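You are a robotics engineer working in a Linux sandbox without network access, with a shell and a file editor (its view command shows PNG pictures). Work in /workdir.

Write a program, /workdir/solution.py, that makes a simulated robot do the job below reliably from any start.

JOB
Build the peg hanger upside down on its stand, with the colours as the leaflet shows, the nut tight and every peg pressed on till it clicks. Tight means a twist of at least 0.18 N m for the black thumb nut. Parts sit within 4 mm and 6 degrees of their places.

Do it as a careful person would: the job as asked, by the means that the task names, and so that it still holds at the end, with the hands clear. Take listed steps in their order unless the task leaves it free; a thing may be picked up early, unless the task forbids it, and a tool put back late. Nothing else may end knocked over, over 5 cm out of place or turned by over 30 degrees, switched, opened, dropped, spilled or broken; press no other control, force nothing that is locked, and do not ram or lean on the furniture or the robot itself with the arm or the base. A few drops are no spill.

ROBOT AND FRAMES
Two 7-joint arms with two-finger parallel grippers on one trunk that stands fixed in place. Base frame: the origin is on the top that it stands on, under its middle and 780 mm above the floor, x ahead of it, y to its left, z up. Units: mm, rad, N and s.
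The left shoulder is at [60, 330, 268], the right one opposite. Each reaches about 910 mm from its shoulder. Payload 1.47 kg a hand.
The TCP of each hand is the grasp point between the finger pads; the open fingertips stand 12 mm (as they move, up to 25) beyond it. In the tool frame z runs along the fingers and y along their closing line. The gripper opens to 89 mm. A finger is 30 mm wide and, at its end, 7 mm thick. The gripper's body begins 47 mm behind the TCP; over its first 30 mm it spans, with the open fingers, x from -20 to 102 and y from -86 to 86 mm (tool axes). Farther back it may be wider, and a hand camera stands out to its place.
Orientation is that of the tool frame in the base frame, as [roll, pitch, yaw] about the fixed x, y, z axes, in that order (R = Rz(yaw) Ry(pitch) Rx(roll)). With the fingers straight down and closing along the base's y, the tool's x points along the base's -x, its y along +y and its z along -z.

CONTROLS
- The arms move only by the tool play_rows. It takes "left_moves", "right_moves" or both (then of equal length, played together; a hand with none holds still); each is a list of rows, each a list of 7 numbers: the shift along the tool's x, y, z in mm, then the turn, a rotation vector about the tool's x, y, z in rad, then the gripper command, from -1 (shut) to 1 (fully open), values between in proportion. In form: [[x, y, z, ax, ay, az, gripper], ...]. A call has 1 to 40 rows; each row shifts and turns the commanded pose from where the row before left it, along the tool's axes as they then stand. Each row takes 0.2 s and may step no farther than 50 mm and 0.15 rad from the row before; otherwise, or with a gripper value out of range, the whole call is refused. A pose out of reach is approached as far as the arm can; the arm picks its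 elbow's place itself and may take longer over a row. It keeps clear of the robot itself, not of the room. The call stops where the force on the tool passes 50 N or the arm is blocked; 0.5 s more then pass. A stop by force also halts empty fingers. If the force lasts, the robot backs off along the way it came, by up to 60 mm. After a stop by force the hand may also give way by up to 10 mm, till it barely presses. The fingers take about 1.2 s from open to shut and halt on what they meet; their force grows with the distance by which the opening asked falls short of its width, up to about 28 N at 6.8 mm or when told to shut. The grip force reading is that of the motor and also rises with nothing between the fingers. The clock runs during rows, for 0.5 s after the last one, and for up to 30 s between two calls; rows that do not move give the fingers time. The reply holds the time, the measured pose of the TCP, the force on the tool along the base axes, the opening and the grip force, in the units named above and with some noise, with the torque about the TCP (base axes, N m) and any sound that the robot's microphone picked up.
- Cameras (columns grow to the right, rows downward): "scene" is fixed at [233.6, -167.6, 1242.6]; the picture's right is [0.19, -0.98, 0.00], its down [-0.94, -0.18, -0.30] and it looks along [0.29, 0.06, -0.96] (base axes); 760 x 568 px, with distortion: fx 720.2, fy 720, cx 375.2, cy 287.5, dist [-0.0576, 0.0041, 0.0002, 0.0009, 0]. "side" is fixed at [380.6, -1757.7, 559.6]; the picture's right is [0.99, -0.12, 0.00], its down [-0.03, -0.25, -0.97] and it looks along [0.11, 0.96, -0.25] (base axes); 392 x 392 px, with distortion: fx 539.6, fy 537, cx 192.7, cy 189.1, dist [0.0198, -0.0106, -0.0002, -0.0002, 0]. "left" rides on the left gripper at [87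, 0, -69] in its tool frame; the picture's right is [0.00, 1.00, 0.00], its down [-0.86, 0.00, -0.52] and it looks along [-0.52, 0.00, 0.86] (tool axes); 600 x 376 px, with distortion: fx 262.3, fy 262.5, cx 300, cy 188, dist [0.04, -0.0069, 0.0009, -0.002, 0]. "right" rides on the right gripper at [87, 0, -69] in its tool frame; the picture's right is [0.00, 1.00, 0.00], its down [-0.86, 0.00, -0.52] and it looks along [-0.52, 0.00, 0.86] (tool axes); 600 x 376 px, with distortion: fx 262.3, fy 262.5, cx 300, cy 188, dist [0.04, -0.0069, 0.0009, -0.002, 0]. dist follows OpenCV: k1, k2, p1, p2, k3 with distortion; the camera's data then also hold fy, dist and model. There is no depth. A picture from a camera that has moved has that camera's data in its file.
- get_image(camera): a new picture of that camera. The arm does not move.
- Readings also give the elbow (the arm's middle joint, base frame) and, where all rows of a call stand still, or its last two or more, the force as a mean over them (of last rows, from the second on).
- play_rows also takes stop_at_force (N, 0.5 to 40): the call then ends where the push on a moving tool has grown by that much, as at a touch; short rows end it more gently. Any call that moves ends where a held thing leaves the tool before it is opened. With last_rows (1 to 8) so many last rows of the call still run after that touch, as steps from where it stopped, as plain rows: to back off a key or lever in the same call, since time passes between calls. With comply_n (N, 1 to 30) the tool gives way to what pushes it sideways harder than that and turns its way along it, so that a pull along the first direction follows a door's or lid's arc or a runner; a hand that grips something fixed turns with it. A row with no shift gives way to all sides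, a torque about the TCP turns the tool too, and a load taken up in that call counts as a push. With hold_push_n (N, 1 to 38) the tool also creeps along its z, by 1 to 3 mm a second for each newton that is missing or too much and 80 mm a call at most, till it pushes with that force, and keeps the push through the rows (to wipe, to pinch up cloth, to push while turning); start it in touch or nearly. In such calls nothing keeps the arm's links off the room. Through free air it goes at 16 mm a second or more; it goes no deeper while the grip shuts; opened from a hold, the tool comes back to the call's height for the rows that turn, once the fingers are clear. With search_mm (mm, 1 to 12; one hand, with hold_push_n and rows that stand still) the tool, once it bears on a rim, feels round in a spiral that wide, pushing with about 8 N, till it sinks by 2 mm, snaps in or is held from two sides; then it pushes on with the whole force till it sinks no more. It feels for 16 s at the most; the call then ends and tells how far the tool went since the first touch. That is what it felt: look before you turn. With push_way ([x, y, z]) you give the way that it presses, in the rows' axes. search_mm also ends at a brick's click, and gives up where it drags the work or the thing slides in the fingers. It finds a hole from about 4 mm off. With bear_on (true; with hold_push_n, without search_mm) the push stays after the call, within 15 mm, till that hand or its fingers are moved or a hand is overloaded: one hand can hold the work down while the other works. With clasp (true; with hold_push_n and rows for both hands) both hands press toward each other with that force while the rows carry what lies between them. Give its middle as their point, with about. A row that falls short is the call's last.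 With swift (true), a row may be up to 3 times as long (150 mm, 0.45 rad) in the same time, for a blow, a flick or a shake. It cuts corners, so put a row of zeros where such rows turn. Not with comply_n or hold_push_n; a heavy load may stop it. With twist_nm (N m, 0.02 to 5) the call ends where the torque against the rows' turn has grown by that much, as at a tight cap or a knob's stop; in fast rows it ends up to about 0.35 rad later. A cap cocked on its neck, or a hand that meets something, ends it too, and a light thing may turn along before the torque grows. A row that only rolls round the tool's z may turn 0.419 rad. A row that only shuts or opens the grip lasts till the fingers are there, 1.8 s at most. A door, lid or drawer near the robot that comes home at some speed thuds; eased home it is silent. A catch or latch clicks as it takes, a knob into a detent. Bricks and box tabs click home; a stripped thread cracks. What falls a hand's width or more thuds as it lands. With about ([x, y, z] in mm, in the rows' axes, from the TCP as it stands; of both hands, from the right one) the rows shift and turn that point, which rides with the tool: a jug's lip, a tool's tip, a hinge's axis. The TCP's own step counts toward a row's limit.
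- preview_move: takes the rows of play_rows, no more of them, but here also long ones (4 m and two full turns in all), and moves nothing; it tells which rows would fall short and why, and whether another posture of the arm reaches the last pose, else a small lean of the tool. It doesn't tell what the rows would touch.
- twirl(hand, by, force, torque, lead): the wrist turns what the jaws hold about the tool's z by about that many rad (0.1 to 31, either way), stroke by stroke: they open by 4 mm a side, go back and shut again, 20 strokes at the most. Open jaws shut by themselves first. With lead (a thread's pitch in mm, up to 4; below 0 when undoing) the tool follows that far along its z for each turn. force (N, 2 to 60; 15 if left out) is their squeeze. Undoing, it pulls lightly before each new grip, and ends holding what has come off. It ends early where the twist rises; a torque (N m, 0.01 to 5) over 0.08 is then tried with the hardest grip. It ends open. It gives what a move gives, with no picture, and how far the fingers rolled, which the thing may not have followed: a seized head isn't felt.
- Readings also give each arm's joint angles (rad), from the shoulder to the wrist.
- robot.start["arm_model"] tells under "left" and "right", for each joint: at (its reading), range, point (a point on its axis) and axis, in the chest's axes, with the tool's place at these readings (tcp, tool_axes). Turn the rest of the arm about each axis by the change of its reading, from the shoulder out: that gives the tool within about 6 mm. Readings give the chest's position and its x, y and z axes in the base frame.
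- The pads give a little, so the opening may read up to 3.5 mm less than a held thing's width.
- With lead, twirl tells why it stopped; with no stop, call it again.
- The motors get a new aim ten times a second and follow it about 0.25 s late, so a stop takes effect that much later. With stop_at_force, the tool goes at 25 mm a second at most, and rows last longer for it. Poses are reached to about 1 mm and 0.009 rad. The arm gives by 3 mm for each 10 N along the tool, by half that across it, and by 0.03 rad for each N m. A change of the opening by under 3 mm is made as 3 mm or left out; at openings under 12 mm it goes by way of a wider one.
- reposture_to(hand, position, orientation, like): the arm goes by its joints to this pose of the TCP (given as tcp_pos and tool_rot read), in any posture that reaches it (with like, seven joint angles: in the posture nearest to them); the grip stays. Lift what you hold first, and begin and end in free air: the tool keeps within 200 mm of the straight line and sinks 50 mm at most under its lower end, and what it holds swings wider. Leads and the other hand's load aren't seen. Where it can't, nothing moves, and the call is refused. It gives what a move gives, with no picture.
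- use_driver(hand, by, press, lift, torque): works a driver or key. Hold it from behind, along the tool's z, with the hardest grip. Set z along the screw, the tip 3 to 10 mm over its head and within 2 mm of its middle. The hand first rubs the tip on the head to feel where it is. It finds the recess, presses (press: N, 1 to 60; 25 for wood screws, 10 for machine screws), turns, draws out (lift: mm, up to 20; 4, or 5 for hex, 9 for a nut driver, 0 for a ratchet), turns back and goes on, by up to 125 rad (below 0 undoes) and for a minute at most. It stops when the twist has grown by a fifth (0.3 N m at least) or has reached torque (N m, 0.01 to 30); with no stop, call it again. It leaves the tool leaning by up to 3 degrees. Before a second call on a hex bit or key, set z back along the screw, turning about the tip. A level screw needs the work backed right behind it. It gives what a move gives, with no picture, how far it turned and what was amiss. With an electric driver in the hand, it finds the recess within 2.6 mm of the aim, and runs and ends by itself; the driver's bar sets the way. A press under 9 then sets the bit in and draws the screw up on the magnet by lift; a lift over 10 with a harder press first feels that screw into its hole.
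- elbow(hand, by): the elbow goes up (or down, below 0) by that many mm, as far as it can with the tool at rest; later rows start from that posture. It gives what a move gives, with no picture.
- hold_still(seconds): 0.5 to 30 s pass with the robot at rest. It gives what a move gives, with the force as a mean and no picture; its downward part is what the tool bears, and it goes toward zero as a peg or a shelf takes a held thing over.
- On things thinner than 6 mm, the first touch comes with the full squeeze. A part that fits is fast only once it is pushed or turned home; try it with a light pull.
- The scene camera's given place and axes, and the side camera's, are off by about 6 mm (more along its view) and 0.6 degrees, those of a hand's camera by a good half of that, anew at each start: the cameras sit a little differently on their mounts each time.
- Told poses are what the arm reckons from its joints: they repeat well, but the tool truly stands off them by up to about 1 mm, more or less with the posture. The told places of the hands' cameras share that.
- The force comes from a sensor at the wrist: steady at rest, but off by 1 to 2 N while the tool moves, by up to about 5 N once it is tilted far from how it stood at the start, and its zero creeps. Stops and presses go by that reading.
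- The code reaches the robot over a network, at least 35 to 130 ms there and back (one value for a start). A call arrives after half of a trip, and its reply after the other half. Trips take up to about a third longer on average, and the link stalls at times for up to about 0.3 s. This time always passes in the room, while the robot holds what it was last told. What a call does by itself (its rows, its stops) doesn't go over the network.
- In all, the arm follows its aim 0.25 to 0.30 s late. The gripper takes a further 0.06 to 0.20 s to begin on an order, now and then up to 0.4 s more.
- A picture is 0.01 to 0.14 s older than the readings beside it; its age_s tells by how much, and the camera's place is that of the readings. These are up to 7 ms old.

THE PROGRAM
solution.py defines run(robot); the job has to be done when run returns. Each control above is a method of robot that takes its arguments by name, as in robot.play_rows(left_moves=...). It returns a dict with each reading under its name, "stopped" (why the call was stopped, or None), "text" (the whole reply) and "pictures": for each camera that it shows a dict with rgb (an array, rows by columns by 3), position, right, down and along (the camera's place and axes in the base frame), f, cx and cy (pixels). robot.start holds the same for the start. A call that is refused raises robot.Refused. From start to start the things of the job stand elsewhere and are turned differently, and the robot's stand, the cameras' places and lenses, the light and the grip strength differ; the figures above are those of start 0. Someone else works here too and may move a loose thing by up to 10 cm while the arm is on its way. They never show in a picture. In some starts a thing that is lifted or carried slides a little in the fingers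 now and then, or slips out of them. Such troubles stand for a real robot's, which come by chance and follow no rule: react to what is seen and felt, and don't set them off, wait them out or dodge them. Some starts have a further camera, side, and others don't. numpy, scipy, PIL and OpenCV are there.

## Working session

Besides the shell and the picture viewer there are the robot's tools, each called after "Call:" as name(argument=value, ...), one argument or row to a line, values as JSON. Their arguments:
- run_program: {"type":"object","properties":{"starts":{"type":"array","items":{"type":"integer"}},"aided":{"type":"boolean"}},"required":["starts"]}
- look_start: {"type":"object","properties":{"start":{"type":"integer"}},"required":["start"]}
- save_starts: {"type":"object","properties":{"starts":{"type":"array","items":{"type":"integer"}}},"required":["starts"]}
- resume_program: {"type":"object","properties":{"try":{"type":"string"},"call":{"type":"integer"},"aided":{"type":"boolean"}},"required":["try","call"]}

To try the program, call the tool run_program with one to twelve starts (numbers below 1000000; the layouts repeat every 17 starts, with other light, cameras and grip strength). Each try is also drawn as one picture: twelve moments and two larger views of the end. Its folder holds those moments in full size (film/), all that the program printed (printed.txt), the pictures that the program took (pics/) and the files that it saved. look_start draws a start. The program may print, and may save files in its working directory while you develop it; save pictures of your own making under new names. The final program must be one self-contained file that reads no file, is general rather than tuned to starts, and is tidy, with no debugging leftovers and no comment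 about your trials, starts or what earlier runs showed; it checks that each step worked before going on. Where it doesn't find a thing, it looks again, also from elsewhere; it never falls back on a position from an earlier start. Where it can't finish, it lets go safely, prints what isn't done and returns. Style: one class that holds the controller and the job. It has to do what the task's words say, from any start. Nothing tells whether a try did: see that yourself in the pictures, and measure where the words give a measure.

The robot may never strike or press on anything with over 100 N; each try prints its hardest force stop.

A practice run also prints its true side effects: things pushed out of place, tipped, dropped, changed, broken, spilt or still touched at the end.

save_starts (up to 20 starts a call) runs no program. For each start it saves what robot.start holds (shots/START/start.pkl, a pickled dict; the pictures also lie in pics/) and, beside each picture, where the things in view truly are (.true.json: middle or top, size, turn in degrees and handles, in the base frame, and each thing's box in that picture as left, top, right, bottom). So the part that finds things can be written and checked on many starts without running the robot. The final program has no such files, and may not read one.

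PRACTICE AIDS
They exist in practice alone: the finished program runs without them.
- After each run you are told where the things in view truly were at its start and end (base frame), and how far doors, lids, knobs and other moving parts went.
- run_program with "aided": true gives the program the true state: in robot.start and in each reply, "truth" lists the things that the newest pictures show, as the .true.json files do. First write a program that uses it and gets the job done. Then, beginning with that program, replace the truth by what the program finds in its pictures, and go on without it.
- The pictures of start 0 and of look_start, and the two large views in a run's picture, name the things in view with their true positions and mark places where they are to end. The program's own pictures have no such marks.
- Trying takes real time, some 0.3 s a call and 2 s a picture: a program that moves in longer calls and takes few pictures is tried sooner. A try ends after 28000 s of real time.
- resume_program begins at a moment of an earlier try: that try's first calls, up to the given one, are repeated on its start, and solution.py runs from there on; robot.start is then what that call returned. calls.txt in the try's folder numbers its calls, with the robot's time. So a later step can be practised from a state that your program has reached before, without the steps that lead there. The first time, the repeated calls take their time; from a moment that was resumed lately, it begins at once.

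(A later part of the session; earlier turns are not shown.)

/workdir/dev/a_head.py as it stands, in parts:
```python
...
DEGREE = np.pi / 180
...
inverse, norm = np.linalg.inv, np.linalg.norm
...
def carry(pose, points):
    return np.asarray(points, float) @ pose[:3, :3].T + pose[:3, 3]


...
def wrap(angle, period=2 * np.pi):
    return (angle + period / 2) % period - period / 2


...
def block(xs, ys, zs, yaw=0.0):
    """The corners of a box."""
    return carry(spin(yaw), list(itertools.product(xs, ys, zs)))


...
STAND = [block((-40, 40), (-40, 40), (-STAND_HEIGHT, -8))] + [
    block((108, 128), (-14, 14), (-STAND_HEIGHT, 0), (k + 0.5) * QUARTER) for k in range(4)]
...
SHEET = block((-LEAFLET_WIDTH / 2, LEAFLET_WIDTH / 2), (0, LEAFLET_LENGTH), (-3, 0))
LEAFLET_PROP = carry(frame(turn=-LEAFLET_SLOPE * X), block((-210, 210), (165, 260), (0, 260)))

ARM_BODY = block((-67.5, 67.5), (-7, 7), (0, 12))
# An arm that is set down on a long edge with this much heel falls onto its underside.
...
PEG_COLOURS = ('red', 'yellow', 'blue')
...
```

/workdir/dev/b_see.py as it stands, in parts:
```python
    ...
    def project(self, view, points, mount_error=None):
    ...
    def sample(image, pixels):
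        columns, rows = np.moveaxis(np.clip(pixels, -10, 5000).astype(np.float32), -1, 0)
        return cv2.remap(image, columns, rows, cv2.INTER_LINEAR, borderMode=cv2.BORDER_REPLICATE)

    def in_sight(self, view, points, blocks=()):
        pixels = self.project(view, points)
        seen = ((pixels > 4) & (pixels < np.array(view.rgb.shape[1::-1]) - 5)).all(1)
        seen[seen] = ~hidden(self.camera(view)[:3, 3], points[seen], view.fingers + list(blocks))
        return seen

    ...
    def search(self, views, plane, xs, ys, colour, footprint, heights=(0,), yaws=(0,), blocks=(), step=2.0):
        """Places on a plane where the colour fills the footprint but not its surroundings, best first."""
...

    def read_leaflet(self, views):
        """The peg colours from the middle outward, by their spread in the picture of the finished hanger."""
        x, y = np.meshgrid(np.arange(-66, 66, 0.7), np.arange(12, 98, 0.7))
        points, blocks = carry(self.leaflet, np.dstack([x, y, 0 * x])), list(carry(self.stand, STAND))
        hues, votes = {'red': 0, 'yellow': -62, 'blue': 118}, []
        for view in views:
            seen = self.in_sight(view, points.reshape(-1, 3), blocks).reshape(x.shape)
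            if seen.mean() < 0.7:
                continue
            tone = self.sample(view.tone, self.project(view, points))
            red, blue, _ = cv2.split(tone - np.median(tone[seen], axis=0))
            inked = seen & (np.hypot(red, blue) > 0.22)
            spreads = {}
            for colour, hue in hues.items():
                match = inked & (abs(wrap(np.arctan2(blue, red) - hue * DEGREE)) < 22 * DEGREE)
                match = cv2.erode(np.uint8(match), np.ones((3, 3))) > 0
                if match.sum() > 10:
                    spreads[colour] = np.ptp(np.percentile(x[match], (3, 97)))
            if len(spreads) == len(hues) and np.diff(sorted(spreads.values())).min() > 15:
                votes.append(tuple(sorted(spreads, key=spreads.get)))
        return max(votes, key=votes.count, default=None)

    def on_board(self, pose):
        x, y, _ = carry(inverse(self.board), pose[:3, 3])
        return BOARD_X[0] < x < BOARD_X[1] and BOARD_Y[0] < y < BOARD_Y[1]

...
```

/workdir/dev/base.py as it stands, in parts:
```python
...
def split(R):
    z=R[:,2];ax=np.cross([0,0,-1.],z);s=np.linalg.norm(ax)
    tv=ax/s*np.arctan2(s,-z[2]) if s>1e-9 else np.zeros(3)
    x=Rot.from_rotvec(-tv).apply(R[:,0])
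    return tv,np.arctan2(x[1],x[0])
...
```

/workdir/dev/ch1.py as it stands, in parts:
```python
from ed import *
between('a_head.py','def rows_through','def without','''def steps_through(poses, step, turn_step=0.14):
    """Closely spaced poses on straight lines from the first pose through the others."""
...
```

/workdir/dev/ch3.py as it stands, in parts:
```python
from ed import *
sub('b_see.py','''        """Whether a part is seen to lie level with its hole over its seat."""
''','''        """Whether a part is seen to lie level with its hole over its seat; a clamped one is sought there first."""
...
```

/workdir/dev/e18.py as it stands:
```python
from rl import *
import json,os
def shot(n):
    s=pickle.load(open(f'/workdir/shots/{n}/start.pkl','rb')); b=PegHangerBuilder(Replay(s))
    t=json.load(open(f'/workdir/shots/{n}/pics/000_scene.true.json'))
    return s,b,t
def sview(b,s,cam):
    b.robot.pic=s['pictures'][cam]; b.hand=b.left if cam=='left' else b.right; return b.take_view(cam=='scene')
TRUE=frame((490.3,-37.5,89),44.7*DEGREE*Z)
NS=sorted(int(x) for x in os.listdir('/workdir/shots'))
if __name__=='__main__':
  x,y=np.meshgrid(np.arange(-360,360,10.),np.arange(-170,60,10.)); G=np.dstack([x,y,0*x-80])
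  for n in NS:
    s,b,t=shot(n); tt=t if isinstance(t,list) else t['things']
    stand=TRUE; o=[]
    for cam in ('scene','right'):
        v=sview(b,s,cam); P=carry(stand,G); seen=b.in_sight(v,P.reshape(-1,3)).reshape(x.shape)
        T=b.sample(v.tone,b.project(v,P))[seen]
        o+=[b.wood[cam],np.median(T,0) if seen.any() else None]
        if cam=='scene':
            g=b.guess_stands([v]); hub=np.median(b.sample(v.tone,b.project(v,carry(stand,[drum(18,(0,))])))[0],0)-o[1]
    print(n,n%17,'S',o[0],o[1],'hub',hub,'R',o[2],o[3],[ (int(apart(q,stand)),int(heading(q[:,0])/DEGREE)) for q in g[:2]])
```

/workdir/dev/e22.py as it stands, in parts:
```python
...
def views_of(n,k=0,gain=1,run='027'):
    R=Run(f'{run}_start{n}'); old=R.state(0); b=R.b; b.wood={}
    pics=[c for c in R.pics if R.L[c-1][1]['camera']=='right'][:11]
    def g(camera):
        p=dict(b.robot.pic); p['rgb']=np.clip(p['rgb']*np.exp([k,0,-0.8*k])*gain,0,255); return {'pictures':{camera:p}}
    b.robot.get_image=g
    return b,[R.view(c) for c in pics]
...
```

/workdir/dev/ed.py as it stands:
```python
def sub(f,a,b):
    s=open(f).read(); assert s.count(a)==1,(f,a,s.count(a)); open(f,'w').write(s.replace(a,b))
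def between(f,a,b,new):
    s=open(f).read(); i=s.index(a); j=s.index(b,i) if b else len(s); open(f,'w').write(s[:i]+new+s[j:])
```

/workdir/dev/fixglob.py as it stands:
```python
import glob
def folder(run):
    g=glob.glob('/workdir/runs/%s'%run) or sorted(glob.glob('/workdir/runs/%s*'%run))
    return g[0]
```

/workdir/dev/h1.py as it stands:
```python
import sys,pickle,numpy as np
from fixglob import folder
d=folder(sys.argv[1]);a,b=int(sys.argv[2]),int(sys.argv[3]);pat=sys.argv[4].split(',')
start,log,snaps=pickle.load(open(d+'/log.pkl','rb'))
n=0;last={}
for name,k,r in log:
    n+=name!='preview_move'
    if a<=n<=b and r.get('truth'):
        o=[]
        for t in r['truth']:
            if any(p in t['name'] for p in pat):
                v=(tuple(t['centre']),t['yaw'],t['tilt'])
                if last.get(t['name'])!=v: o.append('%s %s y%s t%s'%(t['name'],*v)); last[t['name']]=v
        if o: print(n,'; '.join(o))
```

View /workdir/pics/c9_d.png

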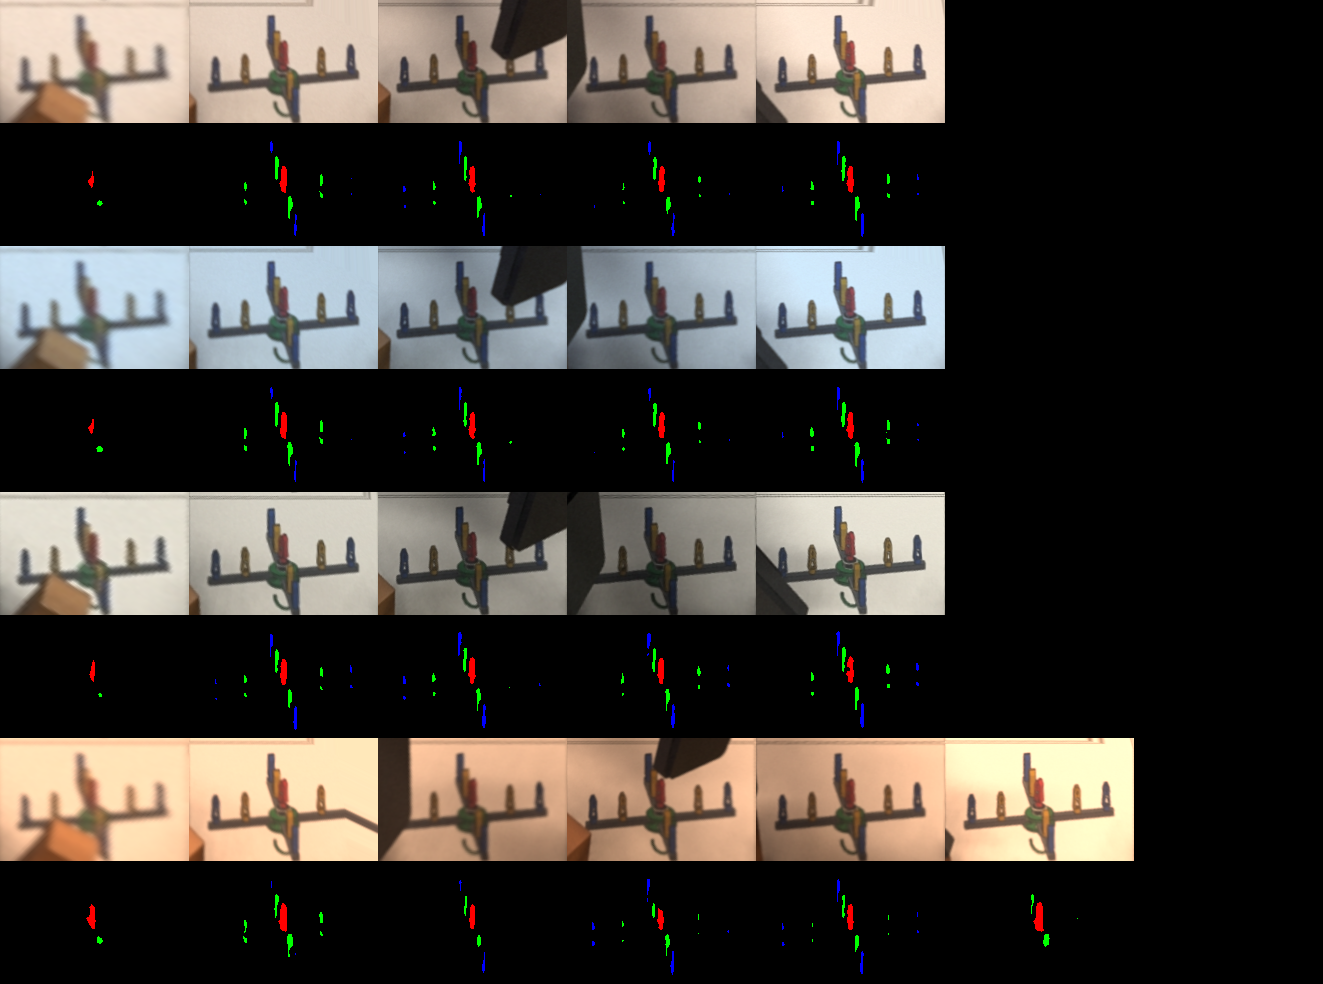

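```bash
cd /workdir/dev; python - <<'E'
from ed import *
between('b_see.py',"    def read_leaflet(","    def on_board(",'''    def read_leaflet(self, views):
        """The peg colours from the middle outward, by how far out they lie in the drawing of the finished hanger."""
        x, y = np.meshgrid(np.arange(-66, 66, 0.7), np.arange(-43, 43, 0.7))
        points, blocks = carry(self.leaflet, np.dstack([x, y + DRAWING_Y, 0 * x])), list(carry(self.stand, STAND))
        radii = {colour: [] for colour in PEG_COLOURS}
        for view in views:
            seen = self.in_sight(view, points.reshape(-1, 3), blocks).reshape(x.shape)
            if seen.mean() > 0.7:
                tone = self.sample(view.tone, self.project(view, points))
                red, blue, _ = cv2.split(tone - np.median(tone[seen], axis=0))
                for colour, hue in zip(PEG_COLOURS, INK_HUES):
                    inked = (np.hypot(red, blue) > 0.2) & (abs(wrap(np.arctan2(blue, red) - hue)) < 24 * DEGREE)
                    radii[colour] += list(np.hypot(x, y)[cv2.erode(np.uint8(inked & seen), np.ones((3, 3))) > 0])
        if min(map(len, radii.values())) < 40:
            return None
        radii = {colour: np.median(values) for colour, values in radii.items()}
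        self.radii = radii
        return sorted(radii, key=radii.get) if np.diff(sorted(radii.values())).min() > 5 else None

''')
sub('a_head.py',"""ARM_BODY = block(""","""# How far up the sheet the finished hanger is drawn, and the hues of its red, yellow and blue pegs.
DRAWING_Y, INK_HUES = 53, np.radians([0, -62, 118])

ARM_BODY = block(""")
sub('a_head.py',"""(165, 260), (0, 260)))

# How""","""(165, 260), (0, 260)))
# How""")
E
ls -d ../runs/02[4-7]* | wc -l; cat > e23.py <<'E'
from e22 import *
import glob
for d in sorted(glob.glob('/workdir/runs/02[2-7]_*')):
    run,n=d.split('/')[-1].split('_start'); o=[]
    try:
      for k,gain in ((0,1),(.2,1),(-.2,1),(.1,1.25),(0,.6)):
        b,views=views_of(n,k,gain,run); b.radii={}; c=b.read_leaflet(views)
        o.append(('' if c==['red','yellow','blue'] else 'BAD ')+' '.join('%.0f'%x for x in b.radii.values()))
    except Exception as e: o.append(repr(e)[:40])
    print(run,n,' | '.join(o),flush=True)
E
python e23.py;  cat det.py
```

```text
30
022 8 KeyError('left')
023 0 5 18 31 | 6 18 31 | 5 19 29 | 5 22 32 | 5 17 30
023 10 5 19 32 | 5 18 33 | 5 20 32 | 5 19 33 | 5 18 32
023 2 5 17 29 | BAD 54 17 30 | 5 17 31 | 5 21 30 | 5 17 29
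023 3 5 17 30 | 6 17 31 | 5 17 30 | 6 17 30 | 5 17 30
023 4 5 17 30 | 5 16 30 | 5 18 29 | 5 19 30 | 5 16 30
023 5 7 18 30 | 7 18 30 | 6 18 30 | 7 21 31 | 7 17 30
023 6 5 17 30 | 5 17 31 | 5 17 30 | 5 19 30 | 5 16 30
023 9 8 21 31 | 9 16 30 | 8 21 31 | 8 21 30 | 8 20 31
024 11 5 17 29 | 10 17 30 | 5 18 29 | 4 21 29 | 5 17 29
024 12 6 15 29 | 6 15 30 | 6 15 30 | 5 16 29 | 6 14 29
024 13 6 19 31 | 6 18 31 | 5 20 30 | 6 19 31 | 6 18 31
024 15 5 17 30 | BAD 18 17 31 | 6 18 30 | 5 20 31 | 5 16 30
024 16 5 17 31 | 5 17 31 | 5 17 30 | 5 19 31 | 5 16 30
024 3 5 17 30 | 5 17 30 | 5 18 30 | 4 18 30 | 5 17 30
025 12 6 15 30 | 6 15 30 | 6 15 30 | 5 16 30 | 6 15 30
025 13 6 18 31 | 6 17 32 | 5 19 30 | 6 19 31 | 6 17 30
025 15 5 17 30 | 5 17 30 | 5 18 30 | 5 20 30 | 5 16 30
025 16 6 17 30 | 6 17 30 | 5 17 30 | 5 19 30 | 6 16 30
025 5 5 17 30 | 5 17 30 | 5 18 30 | 5 21 31 | 5 17 30
025 9 5 17 30 | 5 16 30 | 5 17 30 | 5 19 30 | 5 16 30
026 12 6 15 29 | 6 14 30 | 6 15 29 | 5 16 30 | 6 14 29
026 13 6 18 31 | 6 17 31 | 6 19 30 | 6 19 31 | 6 17 30
026 15 5 17 30 | 6 17 30 | 5 18 30 | 5 19 30 | 5 17 30
026 16 6 16 30 | 6 17 30 | 6 17 30 | 5 18 31 | 6 16 30
026 5 5 18 30 | 5 17 30 | 5 18 30 | 5 21 30 | 5 17 30
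026 9 5 17 30 | 5 16 30 | 5 17 30 | 5 19 30 | 5 16 30
027 100 5 17 30 | 6 16 30 | 5 18 29 | 5 19 29 | 6 16 30
027 101 5 16 30 | 6 17 30 | 5 17 29 | 5 17 30 | 5 16 29
027 102 5 16 30 | 8 14 30 | 5 15 30 | 5 19 30 | 5 15 29
027 103 ValueError('min() iterable argument is e
027 104 5 16 29 | 5 15 29 | 5 16 29 | 5 19 29 | 6 15 29
027 105 6 16 30 | 6 15 30 | 6 17 30 | 6 18 30 | 6 15 30
027 106 6 19 31 | 6 18 31 | 6 20 30 | 5 22 31 | 6 18 30
027 107 5 20 31 | 5 19 31 | 5 20 30 | 5 22 31 | 5 19 30
027 108 5 19 30 | 5 17 30 | 5 19 29 | 5 21 30 | 5 18 29
027 109 ValueError('min() iterable argument is e
027 110 5 17 30 | 6 16 30 | 5 18 30 | 5 18 31 | 6 16 30
027 111 5 17 29 | 6 16 30 | 5 17 29 | 9 15 30 | 5 16 29
import sys,glob,re
from fixglob import folder;d=folder(sys.argv[1]);a,b=int(sys.argv[2]),int(sys.argv[3]);c=0;last=''
for l in open(d+'/trace.txt'):
    l=l.strip();m=re.match(r'#(\d+)',l)
    if m: c=int(m[1]);prev=last;last=l
    if a<=c<=b and re.match(sys.argv[4] if len(sys.argv)>4 else r'= (measure_|lower|examine|plan|sits)',l):
        l=re.sub(r' pic \d+ \S+s$','',l).replace('measure_','').replace(' t0.0','')
        if l.startswith('= lower'): l+=' '+re.search(r'\[.*\] F \[.*?\]',last)[0]+' F0'+re.search(r'F (\[.*?\])',prev)[1]
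        l=re.sub(r'^= (built|examine) \S+( \S+ \S+ y\S+\S*)? ',r'= \1 ',l)
        print(c,l[2:210])
```

```bash
cd /workdir/dev; python - <<'E'
from ed import *
sub('b_see.py',"""                tone = self.sample(view.tone, self.project(view, points))
                red, blue, _ = cv2.split(tone - np.median(tone[seen], axis=0))
""","""                logs = np.log(self.sample(view.rgb, self.project(view, points)) + 8)
                ink = logs - cv2.morphologyEx(logs, cv2.MORPH_CLOSE, np.ones((35, 35)))
                red, blue = ink[..., 0] - ink[..., 1], ink[..., 2] - ink[..., 1]
""")
E
sed -i 's/((0,1),(.2,1),(-.2,1),(.1,1.25),(0,.6))/((0,1),(.2,1),(.25,1.2),(-.2,1),(.1,1.25),(0,.6))/' e23.py; python e23.py | grep -v Error; python det.py 027_start100 98 190 '[=<>] (plan|examine|pick|lower|feel|measure_grip|insert|put_aside|find|hunt|sits|release)' | cut -c1-250 | head -60
```

```text
023 0 5 20 30 | 7 19 31 | BAD 26 19 34 | 5 23 29 | 5 23 33 | 5 19 29
023 10 5 19 33 | 5 18 34 | 11 18 37 | 5 20 32 | 5 20 34 | 5 18 32
023 2 5 17 30 | 5 17 33 | BAD 20 21 30 | 5 17 31 | 5 22 31 | 5 17 30
023 3 5 18 30 | 6 17 31 | BAD 21 17 33 | 5 19 30 | 5 20 30 | 5 17 30
023 4 5 18 30 | 5 17 30 | BAD 13 16 31 | 5 18 29 | 5 20 30 | 5 17 29
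023 5 7 18 30 | 8 18 31 | BAD 21 17 30 | 6 19 29 | 7 22 32 | 7 18 30
023 6 5 18 30 | 5 17 31 | 11 19 30 | 5 18 30 | 5 21 30 | 5 17 30
023 9 8 20 31 | 9 18 31 | BAD 23 18 30 | 8 20 30 | 8 22 30 | 8 19 31
024 11 4 18 30 | 13 18 30 | BAD 28 16 31 | 5 19 29 | 4 21 30 | 4 17 29
024 12 6 15 30 | 6 15 30 | 7 16 30 | 6 15 31 | 5 17 30 | 6 15 29
024 13 5 21 31 | 6 21 31 | 9 19 32 | 5 22 30 | 5 24 31 | 6 20 30
024 15 5 18 31 | BAD 15 18 31 | BAD 24 16 31 | 6 19 30 | 5 19 31 | 5 17 30
024 16 5 17 31 | 5 17 31 | BAD 20 16 30 | 5 18 31 | 5 20 31 | 5 17 30
024 3 5 18 30 | 5 18 31 | BAD  | 5 18 30 | 4 19 30 | 5 17 30
025 12 6 15 30 | 7 15 30 | 7 14 30 | 6 16 30 | 5 17 30 | 6 15 30
025 13 5 20 31 | 6 19 32 | 8 17 31 | 5 21 30 | 5 22 31 | 5 19 30
025 15 5 18 30 | 7 16 31 | BAD 24 14 29 | 5 18 30 | 5 21 30 | 5 17 30
025 16 5 18 30 | 6 17 31 | BAD 21 15 31 | 5 18 30 | 5 21 31 | 6 17 30
025 5 5 18 30 | 6 16 31 | BAD 24 14 31 | 5 18 30 | 5 22 31 | 5 17 30
025 9 5 18 30 | 5 17 31 | BAD 23 16 30 | 5 18 30 | 4 21 30 | 5 17 30
026 12 6 15 30 | 7 15 30 | 7 14 30 | 6 16 29 | 5 16 30 | 6 15 29
026 13 5 19 31 | 6 18 31 | 9 16 32 | 5 20 30 | 5 22 31 | 6 18 30
026 15 5 17 30 | 7 16 30 | BAD 24 14 29 | 5 18 30 | 5 21 30 | 5 17 30
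026 16 6 17 30 | 5 17 31 | BAD 21 15 30 | 5 17 30 | 5 20 31 | 6 16 30
026 5 5 18 30 | 6 16 31 | BAD 24 15 30 | 5 18 30 | 5 21 31 | 5 17 30
026 9 5 18 30 | 5 17 30 | BAD 23 16 30 | 5 18 30 | 4 21 29 | 5 17 30
027 100 5 18 30 | 5 17 30 | BAD 14 16 30 | 5 19 30 | 5 20 30 | 5 17 30
027 101 5 18 30 | 6 17 30 | BAD 22 16 30 | 5 18 29 | 5 20 30 | 5 17 30
027 102 5 16 30 | 7 15 31 | BAD 23 16 30 | 5 16 29 | 4 22 30 | 5 16 30
027 104 5 16 30 | 6 16 30 | BAD 24 15 29 | 5 16 29 | 5 20 30 | 6 16 29
027 105 6 17 30 | 6 16 30 | 7 15 31 | 6 17 30 | 6 18 30 | 6 16 30
027 106 5 21 30 | 6 19 32 | BAD 21 19 30 | 5 21 30 | 5 23 31 | 6 20 30
027 107 5 21 30 | 7 20 31 | BAD 24 17 30 | 5 21 29 | 5 22 30 | 5 20 29
027 108 5 20 29 | 5 18 29 | BAD 22 16 30 | 5 20 29 | 5 24 29 | 5 19 29
027 110 5 18 30 | 6 17 31 | BAD 21 15 30 | 5 18 30 | 5 20 30 | 5 17 30
027 111 5 17 29 | 8 16 30 | BAD 25 15 29 | 5 17 29 | 10 16 29 | 5 17 29
100 examine -> armP(322.1 -279.9 9.6 y-132.9)s1.06 TRUE [320.0, -281.0, 19.0] y-133.0 t0 d[-2.1 -1.1 -0.6]
108 pick -> True 
108 insert [seatP(411.1 -38.2 90.2 y-178.7)] call 108
109 grip . -> None 0.23 n30 0.27 n38 slid [-6.5  0.  -8.1] now P(421.1 -38.2 169.1 y-178.6 t0.4)TRUE [508.0, -38.0, 178.0] y-179.0 t0 d[86.9  0.3 -1.1]
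115 lower P(411.6 -38.5 90.2 y-178.4) -> 6.68  [423.9, -38.9, 125.5] F [-1.0, -0.2, 0.5] F0[-1.3, -0.1, 0.8]
116 feel_in -> 17.40 
118 grip . -> None 0.05 n7 0.14 n19 slid [ 6.3 -0.1  5.2] now P(421.0 -38.5 168.0 y-178.3 t0.4)TRUE [495.0, -38.0, 211.0] y-179.0 t33 d[74.   0.5 33. ]
124 lower P(411.6 -39.3 90.2 y-178.4) -> 7.38  [424.8, -39.3, 126.2] F [-0.8, -0.6, 0.4] F0[0.0, -0.2, -0.2]
125 feel_in -> 16.80 
127 grip . -> None 0.05 n7 0.12 n16 slid [ 6.3 -0.1  5.5] now P(422.3 -38.7 169.0 y-178.5 t0.2)TRUE [496.0, -38.0, 212.0] y-179.0 t33 d[73.6  0.7 33. ]
133 lower P(411.6 -37.7 90.2 y-178.4) -> 7.78  [424.6, -37.4, 126.6] F [-0.6, 0.1, 0.4] F0[0.0, 0.0, -0.2]
134 feel_in -> 18.60 
136 grip . -> None 0.05 n7 0.13 n17 slid [ 6.3 -0.1  5.3] now P(421.6 -37.8 168.5 y-178.2 t0.1)TRUE [495.0, -37.0, 212.0] y-179.0 t33 d[73.4  0.8 33.5]
142 lower P(410.4 -38.5 90.2 y-178.4) -> 5.98  [422.8, -38.0, 124.8] F [-0.9, -0.2, 0.6] F0[0.1, 0.0, -0.4]
143 feel_in -> 20.70 
145 grip . -> None 0.06 n8 0.15 n21 slid [ 6.4 -0.1  5.1] now P(422.3 -38.2 168.4 y-178.3 t0.1)TRUE [496.0, -38.0, 212.0] y-179.0 t33 d[73.7  0.2 33.6]
151 lower P(412.8 -38.5 90.2 y-178.4) -> 7.38  [425.5, -38.3, 126.2] F [-0.8, 0.1, 0.6] F0[-0.1, 0.0, -0.2]
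152 feel_in -> 16.50 
154 grip . -> None 0.05 n7 0.11 n14 slid [ 6.4 -0.1  5.4] now P(421.9 -37.6 167.7 y-178.5 t0.1)TRUE [495.0, -37.0, 212.0] y-179.0 t33 d[73.1  0.6 34.3]
160 lower P(411.6 -40.2 90.2 y-178.4) -> 6.48  [423.6, -39.2, 125.3] F [-0.6, -0.2, 0.6] F0[0.0, 0.0, 0.1]
161 feel_in -> 16.70 
163 grip . -> None 0.05 n7 0.14 n19 slid [ 6.5 -0.1  5.1] now P(421.7 -39.0 169.0 y-178.4 t0.2)TRUE [495.0, -38.0, 213.0] y-179.0 t33 d[73.3  1.  34. ]
169 lower P(411.5 -36.8 90.2 y-178.4) -> 5.98  [423.5, -36.5, 124.8] F [-0.4, 0.4, 1.1] F0[0.3, -0.1, 0.0]
170 feel_in -> 49.20 
172 grip . -> None 0.05 n7 0.14 n20 slid [ 6.7 -0.1  4.6] now P(421.6 -38.7 167.3 y-178.0 t0.7)TRUE [496.0, -38.0, 210.0] y-179.0 t33 d[74.3  0.7 32.7]
178 lower P(409.2 -38.6 90.2 y-178.4) -> 5.08  [422.0, -38.3, 123.9] F [-1.0, 0.1, 0.3] F0[0.0, 0.3, -0.1]
179 feel_in -> 17.90 
181 grip . -> None 0.06 n8 0.15 n21 slid [ 6.6 -0.1  5. ] now P(421.9 -38.7 169.1 y-178.4 t0.2)TRUE [495.0, -39.0, 213.0] y-179.0 t33 d[73.1 -0.2 33.9]
187 lower P(414.0 -38.4 90.2 y-178.4) -> 8.58  [427.0, -38.2, 127.4] F [-0.5, 0.3, 0.2] F0[0.0, 0.2, -0.2]
188 feel_in -> 17.00 
189 insert -> None 
189 put_aside call 189
```

```bash
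cd /workdir/dev; python - <<'E'
from ed import *
sub('b_see.py',"""                    inked = (np.hypot(red, blue) > 0.2) & (abs(wrap(np.arctan2(blue, red) - hue)) < 24 * DEGREE)
                    radii[colour] += list(np.hypot(x, y)[cv2.erode(np.uint8(inked & seen), np.ones((3, 3))) > 0])
""","""                    match = seen & (abs(wrap(np.arctan2(blue, red) - hue)) < 24 * DEGREE)
                    strength = cv2.erode(np.hypot(red, blue) * match, np.ones((3, 3)))
                    radii[colour] += list(np.hypot(x, y)[strength > max(0.2, 0.6 * strength.max())])
""")
E
python e23.py | grep -v Error | awk 'NR%2==0 || /BAD/'; python det.py 027_start100 98 110 '.' | cut -c1-200; python det.py 027_start100 189 235 '[=<>] (plan|examine|pick|lower|feel|measure_grip|insert|put_aside|find arm|hunt|sits|release)' | cut -c1-250 | head -30; python h1.py 027_start100 98 112 arm | cut -c1-200 | head -20
```

```text
023 10 5 16 31 | 5 16 32 | 5 16 34 | 5 16 31 | 5 17 32 | 5 16 31
023 3 6 15 29 | 6 14 30 | 7 15 32 | 6 15 29 | 6 17 30 | 6 15 29
023 5 7 16 29 | 7 16 30 | 7 17 29 | 7 16 29 | 7 16 31 | 7 15 29
023 9 9 15 29 | 10 15 31 | 10 16 29 | 9 16 29 | 8 19 29 | 9 15 29
024 12 7 13 29 | 7 13 29 | 5 14 29 | 7 13 29 | 6 13 29 | 7 13 29
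024 15 6 14 29 | 7 14 30 | 5 14 30 | 7 15 29 | 5 15 30 | 6 14 29
024 3 5 14 29 | 6 14 30 | BAD  | 5 14 29 | 5 17 30 | 5 14 29
025 13 6 14 28 | 6 14 29 | 6 14 29 | 5 14 28 | 6 15 29 | 6 14 28
025 16 7 14 29 | 7 14 30 | 7 14 30 | 6 14 29 | 6 15 30 | 7 14 29
025 9 5 14 30 | 6 14 30 | 6 14 30 | 5 14 29 | 5 16 29 | 5 14 30
026 13 6 14 28 | 7 14 29 | 7 14 29 | 6 14 28 | 7 15 29 | 6 14 28
026 16 7 13 29 | 7 13 30 | 7 14 30 | 7 13 29 | 6 15 29 | 7 13 29
026 9 5 14 29 | 6 14 30 | 6 15 30 | 5 14 29 | 5 16 29 | 6 14 29
027 101 6 14 29 | 7 13 29 | 6 14 29 | 6 14 29 | 5 15 29 | 6 14 29
027 104 6 13 29 | 7 13 30 | 6 14 29 | 6 13 29 | 5 14 29 | 6 13 29
027 106 7 15 29 | 7 15 30 | 6 17 29 | 7 15 29 | 7 17 29 | 7 15 29
027 108 7 14 29 | 7 14 28 | 6 14 28 | 7 14 29 | 5 17 28 | 7 14 29
027 111 5 14 29 | 7 14 30 | 7 14 29 | 5 14 29 | 5 14 29 | 6 14 29
99 9 play_ t234 r [339.0, -264.7, 145.7] F [0.2, -0.2, -0.3] w 28.0 j 0.5 -0.4 -0.2 2.7 -0.2 1.0 -0.4
100 00 play_ t236 r [339.1, -263.0, 102.5] F [0.0, 0.0, -0.2] w 28.0 j 0.5 -0.3 -0.2 2.7 -0.2 0.9 -0.4
100 travel T(339.1 -263.2 102.4 y47.0 p-10 r0) -> True 
100 examine -> armP(322.1 -279.9 9.6 y-132.9)s1.06 TRUE [320.0, -281.0, 19.0] y-133.0 t0 d[-2.1 -1.1 -0.6]
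102 02 play_ t237 r [336.6, -264.0, 93.0] F [0.1, -0.3, -0.2] w 28.0 j 0.5 -0.3 -0.2 2.7 -0.2 0.8 -0.4
103 03 play_ t240 r [332.2, -268.3, 57.3] F [0.0, -0.2, -0.3] w 28.0 j 0.5 -0.2 -0.2 2.8 -0.2 0.7 -0.4
104 04 play_ t242 r [330.8, -271.0, 38.3] F [-0.3, 0.1, -0.1] w 28.0 j 0.5 -0.1 -0.2 2.8 -0.2 0.6 -0.4
105 05 play_ t244 r [330.8, -271.0, 38.2] F [-0.3, -0.1, 0.0] w 14.0 j 0.5 -0.1 -0.2 2.8 -0.2 0.6 -0.4
107 07 play_ t245 r [330.3, -271.1, 50.3] F [-0.3, -0.2, -0.7] w 14.0 j 0.5 -0.2 -0.2 2.8 -0.2 0.7 -0.4
108 08 play_ t247 r [336.6, -263.8, 102.7] F [0.1, -0.2, -0.8] w 14.0 j 0.5 -0.3 -0.2 2.7 -0.2 0.9 -0.4
108 pick -> True 
108 fetch -> None 
108 insert [seatP(411.1 -38.2 90.2 y-178.7)] call 108
109 09 play_ t250 r [433.5, -38.1, 197.8] F [-0.3, -0.1, -0.5] w 14.0 j 0.6 0.1 0.0 1.9 0.1 1.2 0.6
109 travel T(433.7 -37.8 197.0 y1.3 p-10 r0) -> True 
109 grip . -> None 0.23 n30 0.27 n38 slid [-6.5  0.  -8.1] now P(421.1 -38.2 169.1 y-178.6 t0.4)TRUE [508.0, -38.0, 178.0] y-179.0 t0 d[86.9  0.3 -1.1]
109 hub [.] -> True fit(P(491.5 -36.3 90.2 y91.3) 0.75 n59) fit(P(491.5 -36.3 90.2 y91.6) 0.60 n96)
189 insert -> None 
189 put_aside call 189
191 grip . -> None 0.00 n0 0.08 n11 slid [-3.   0.  -3.5] now P(353.9 -259.2 75.1 y-134.7 t0.1)TRUE [405.0, -208.0, 119.0] y-135.0 t33 d[51.1 51.2 33.9]
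197 lower P(353.4 -259.5 9.7 y-135.0) -> 0.78  [362.5, -250.5, 39.1] F [-0.3, 0.4, 0.6] F0[-0.1, 0.5, 0.1]
200 release -> armP(353.6 -259.4 10.5 y-134.8 t0.2)s1.01 
200 put_aside -> None 
200 pick armP(353.6 -259.4 10.5 y-134.8 t0.2)s1.01 [seatP(411.6 -38.5 90.2 y-178.4)] call 200
200 plan armP(353.6 -259.4 10.5 y-134.8 t0.2)s1.01 -> grasp(c0 o28 T(-15.1 0.0 27.3 y180.0 p0 r0)) 
202 examine -> None 
202 find arm -> None armP(281.9 -226.4 9.5 y-131.4)s1.03 TRUE [280.0, -227.0, 19.0] y-132.0 t0 d[-1.9 -0.6 -0.5] armP(416.9 -196.6 9.6 y-134.7)s1.00 TRUE [415.0, -198.0, 19.0] y-135.0 t0 d[-1.9 -1.4 -0.6] armP(25
202 pick -> False 
202 pick armP(416.9 -196.6 9.6 y-134.7)s1.00 [seatP(411.6 -38.5 90.2 y-178.4)] call 203
202 plan armP(416.9 -196.6 9.6 y-134.7)s1.00 -> grasp(c0 o28 T(-15.0 0.0 27.2 y180.0 p0 r0)) 
205 examine -> armP(417.0 -196.8 9.5 y-134.7)s1.02 TRUE [415.0, -198.0, 19.0] y-135.0 t0 d[-2.  -1.2 -0.5]
213 pick -> True 
213 insert [seatP(411.6 -38.5 90.2 y-178.4)] call 213
214 grip . -> None 0.66 n91 0.66 n90 slid [ 0.4  0.  -0.5] now P(410.5 -38.8 169.0 y-178.4 t0.5)TRUE [410.0, -40.0, 179.0] y-179.0 t0 d[-0.4 -1.3 -0. ]
220 lower P(412.7 -37.2 90.2 y-179.1) -> 6.54  [426.9, -36.3, 124.1] F [-0.1, 0.7, 0.0] F0[-0.3, 0.5, 0.1]
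221 feel_in -> 7.40 
221 insert -> seatP(412.7 -37.2 90.2 y-179.1) 
225 release -> armP(412.6 -34.2 89.5 y178.3 t0.3)s1.00 
228 sits armP(492.6 43.7 90.1 y89.5)s1.01 -> True fit(P(492.6 43.8 90.1 y89.5 t0.6) 0.86 n238)TRUE [492.0, 42.0, 99.0] y89.0 t0 d[-0.6 -1.7 -1.1]
228 sits armP(413.5 -34.3 89.9 y177.8)s1.00 -> True fit(P(413.3 -34.8 88.5 y178.1 t0.5) 0.88 n215)TRUE [412.0, -35.0, 99.0] y178.0 t0 d[-1.5 -0.7 -0.9]
228 pick armP(281.9 -226.4 9.5 y-131.4)s1.03 [seatP(492.5 -116.5 90.2 y-89.9)] call 229
228 plan armP(281.9 -226.4 9.5 y-131.4)s1.03 -> grasp(c18 o28 T(-10.2 -0.0 30.8 y-180.0 p-20 r-0)) 
231 examine -> armP(281.7 -226.0 9.6 y-131.3)s1.03 TRUE [279.0, -227.0, 19.0] y-132.0 t0 d[-2.7 -1.  -0.6]
98 grey hanger arm (255.0, -149.0, 19.0) y45.0 t0; grey hanger arm (279.0, -227.0, 19.0) y-132.0 t0; grey hanger arm (491.0, 43.0, 99.0) y88.0 t0; grey hanger arm (320.0, -281.0, 19.0) y-133.0 t0
98 grey hanger arm (255.0, -149.0, 19.0) y45.0 t0; grey hanger arm (279.0, -227.0, 19.0) y-132.0 t0; grey hanger arm (491.0, 43.0, 99.0) y88.0 t0; grey hanger arm (320.0, -281.0, 19.0) y-133.0 t0
99 grey hanger arm (255.0, -149.0, 19.0) y45.0 t0; grey hanger arm (279.0, -227.0, 19.0) y-132.0 t0; grey hanger arm (491.0, 43.0, 99.0) y88.0 t0; grey hanger arm (320.0, -281.0, 19.0) y-133.0 t0
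100 grey hanger arm (255.0, -149.0, 19.0) y45.0 t0; grey hanger arm (279.0, -227.0, 19.0) y-132.0 t0; grey hanger arm (491.0, 43.0, 99.0) y88.0 t0; grey hanger arm (320.0, -281.0, 19.0) y-133.0 t0
101 grey hanger arm (255.0, -149.0, 19.0) y45.0 t0; grey hanger arm (279.0, -227.0, 19.0) y-132.0 t0; grey hanger arm (491.0, 43.0, 99.0) y88.0 t0; grey hanger arm (320.0, -281.0, 19.0) y-133.0 t0
102 grey hanger arm (255.0, -149.0, 19.0) y45.0 t0; grey hanger arm (279.0, -227.0, 19.0) y-132.0 t0; grey hanger arm (491.0, 43.0, 99.0) y88.0 t0; grey hanger arm (320.0, -281.0, 19.0) y-133.0 t0
103 grey hanger arm (255.0, -149.0, 19.0) y45.0 t0; grey hanger arm (279.0, -227.0, 19.0) y-132.0 t0; grey hanger arm (491.0, 43.0, 99.0) y88.0 t0; grey hanger arm (381.0, -218.0, 19.0) y-133.0 t0
104 grey hanger arm (255.0, -149.0, 19.0) y45.0 t0; grey hanger arm (279.0, -227.0, 19.0) y-132.0 t0; grey hanger arm (491.0, 43.0, 99.0) y88.0 t0; grey hanger arm (381.0, -218.0, 19.0) y-133.0 t0
105 grey hanger arm (255.0, -149.0, 19.0) y45.0 t0; grey hanger arm (279.0, -227.0, 19.0) y-132.0 t0; grey hanger arm (491.0, 43.0, 99.0) y88.0 t0; grey hanger arm (381.0, -218.0, 19.0) y-133.0 t0
106 grey hanger arm (255.0, -149.0, 19.0) y45.0 t0; grey hanger arm (279.0, -227.0, 19.0) y-132.0 t0; grey hanger arm (491.0, 43.0, 99.0) y88.0 t0; grey hanger arm (381.0, -218.0, 19.0) y-133.0 t0
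107 grey hanger arm (255.0, -149.0, 19.0) y45.0 t0; grey hanger arm (279.0, -227.0, 19.0) y-132.0 t0; grey hanger arm (491.0, 43.0, 99.0) y88.0 t0; grey hanger arm (381.0, -218.0, 31.0) y-133.0 t0
108 grey hanger arm (255.0, -149.0, 19.0) y45.0 t0; grey hanger arm (279.0, -227.0, 19.0) y-132.0 t0; grey hanger arm (491.0, 43.0, 99.0) y88.0 t0; grey hanger arm (387.0, -211.0, 83.0) y-133.0 t0
108 grey hanger arm (255.0, -149.0, 19.0) y45.0 t0; grey hanger arm (279.0, -227.0, 19.0) y-132.0 t0; grey hanger arm (491.0, 43.0, 99.0) y88.0 t0; grey hanger arm (387.0, -211.0, 83.0) y-133.0 t0
109 grey hanger arm (255.0, -149.0, 19.0) y45.0 t0; grey hanger arm (279.0, -227.0, 19.0) y-132.0 t0; grey hanger arm (491.0, 43.0, 99.0) y88.0 t0; grey hanger arm (508.0, -38.0, 178.0) y-179.0 t0
110 grey hanger arm (255.0, -149.0, 19.0) y45.0 t0; grey hanger arm (279.0, -227.0, 19.0) y-132.0 t0; grey hanger arm (491.0, 43.0, 99.0) y88.0 t0; grey hanger arm (508.0, -38.0, 178.0) y-179.0 t0
111 grey hanger arm (255.0, -149.0, 19.0) y45.0 t0; grey hanger arm (279.0, -227.0, 19.0) y-132.0 t0; grey hanger arm (491.0, 43.0, 99.0) y88.0 t0; grey hanger arm (493.0, -38.0, 144.0) y-179.0 t19
112 grey hanger arm (255.0, -149.0, 19.0) y45.0 t0; grey hanger arm (279.0, -227.0, 19.0) y-132.0 t0; grey hanger arm (491.0, 43.0, 99.0) y88.0 t0; grey hanger arm (490.0, -39.0, 144.0) y-179.0 t26
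```

```bash
cd /workdir/dev; cat > e24.py <<'E'
import glob,re,numpy as np,collections
D=collections.defaultdict(list)
for d in sorted(glob.glob('/workdir/runs/02[3-7]_*')):
    name=None;c=0;first=False
    for l in open(d+'/trace.txt'):
        l=l.strip()
        m=re.match(r'#(\d+)',l)
        if m: c=int(m[1])
        m=re.match(r'> pick ([a-z]+)\S*\(.* t(\S+)\)s',l)
        if m: name=m[1] if m[1] not in('red','yellow','blue') else 'peg'; name+='L'*(float(m[2])>50); first=True
        m=re.search(r'measure_grip.*None (\S+) n(\d+) (\S+) n(\d+) slid (\[.*?\]).* d(\[.*?\])',l)
        if m and first:
            first=False; dd=np.linalg.norm([float(x) for x in m[6][1:-1].split()])
            D[name].append((max(float(m[1]),float(m[3])),max(int(m[2]),int(m[4])),round(dd),d[-12:],c))
for k,v in D.items():
    v.sort(); print(k,len(v),np.percentile([x[0] for x in v],[5,25,50,75]),np.percentile([x[1] for x in v],[5,25,50,75])); print('  ',[(x[0],x[1],x[2],x[3][1:3]+x[3][-3:],x[4]) for x in v[:9]]); print('   big d',[(x[0],x[1],x[2],x[3],x[4]) for x in v if x[2]>5])
E
python e24.py
```

```text
arm 158 [0.59   0.66   0.74   0.8075] [ 65.    87.    98.   109.75]
   [(0.27, 38, 87, '27100', 109), (0.46, 65, 5, '27106', 87), (0.56, 67, 0, '02t15', 132), (0.56, 77, 1, '27100', 83), (0.58, 70, 1, '02t15', 131), (0.58, 84, 1, '/0rt3', 83), (0.58, 84, 1, '/0rt5', 64), (0.59, 72, 1, '/0rt5', 95), (0.59, 87, 1, '27102', 108)]
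   big d [(0.27, 38, 87, '027_start100', 109)]
disc 33 [0.792 0.83  0.87  0.91 ] [ 86.2  93.   97.  104. ]
   [(0.77, 82, 2, '02t12', 185), (0.78, 87, 2, '/0rt3', 162), (0.8, 85, 1, '02t11', 167), (0.8, 88, 0, '02t15', 213), (0.81, 87, 1, '02t12', 187), (0.81, 96, 1, '02t15', 203), (0.82, 88, 1, '02t12', 189), (0.82, 103, 1, '27110', 164), (0.83, 91, 1, '27108', 186)]
   big d []
nut 35 [0.534 0.705 0.89  0.98 ] [31.7 39.  48.  53. ]
   [(0.49, 31, 4, '27110', 190), (0.52, 32, 1, '02t12', 209), (0.54, 31, 1, '/0rt9', 202), (0.54, 32, 1, '27111', 191), (0.57, 35, 2, '27105', 233), (0.61, 37, 2, '/0rt3', 186), (0.62, 33, 2, '02t10', 164), (0.63, 36, 2, '/0rt9', 197), (0.67, 38, 2, '/0rt9', 172)]
   big d []
peg 239 [0.754 0.94  1.    1.   ] [11.9 14.  15.  22.5]
   [(0.46, 6, 2, '02t10', 232), (0.46, 6, 2, '/0rt3', 241), (0.47, 7, 1, '/0rt5', 325), (0.5, 6, 2, '/0rt5', 241), (0.54, 7, 2, '/0rt2', 233), (0.54, 7, 5, '/0rt6', 303), (0.67, 10, 1, '02t15', 349), (0.68, 21, 2, '/0rt9', 597), (0.69, 9, 1, '/0rt0', 279)]
   big d []
pegL 20 [0.36   0.5175 0.81   0.8925] [ 7.95 20.25 34.   48.75]
   [(0.17, 11, 1, '/0rt3', 435), (0.37, 7, 1, '02t16', 505), (0.44, 8, 2, '02t16', 484), (0.47, 9, 2, '02t16', 526), (0.48, 21, 3, '02t16', 454), (0.53, 31, 3, '02t12', 547), (0.55, 18, 2, '02t16', 547), (0.73, 59, 2, '02t15', 466), (0.76, 47, 2, '/0rt9', 394)]
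   big d []
armL 1 [0.81 0.81 0.81 0.81] [59. 59. 59. 59.]
   [(0.81, 59, 1, '02t13', 164)]
   big d []
```

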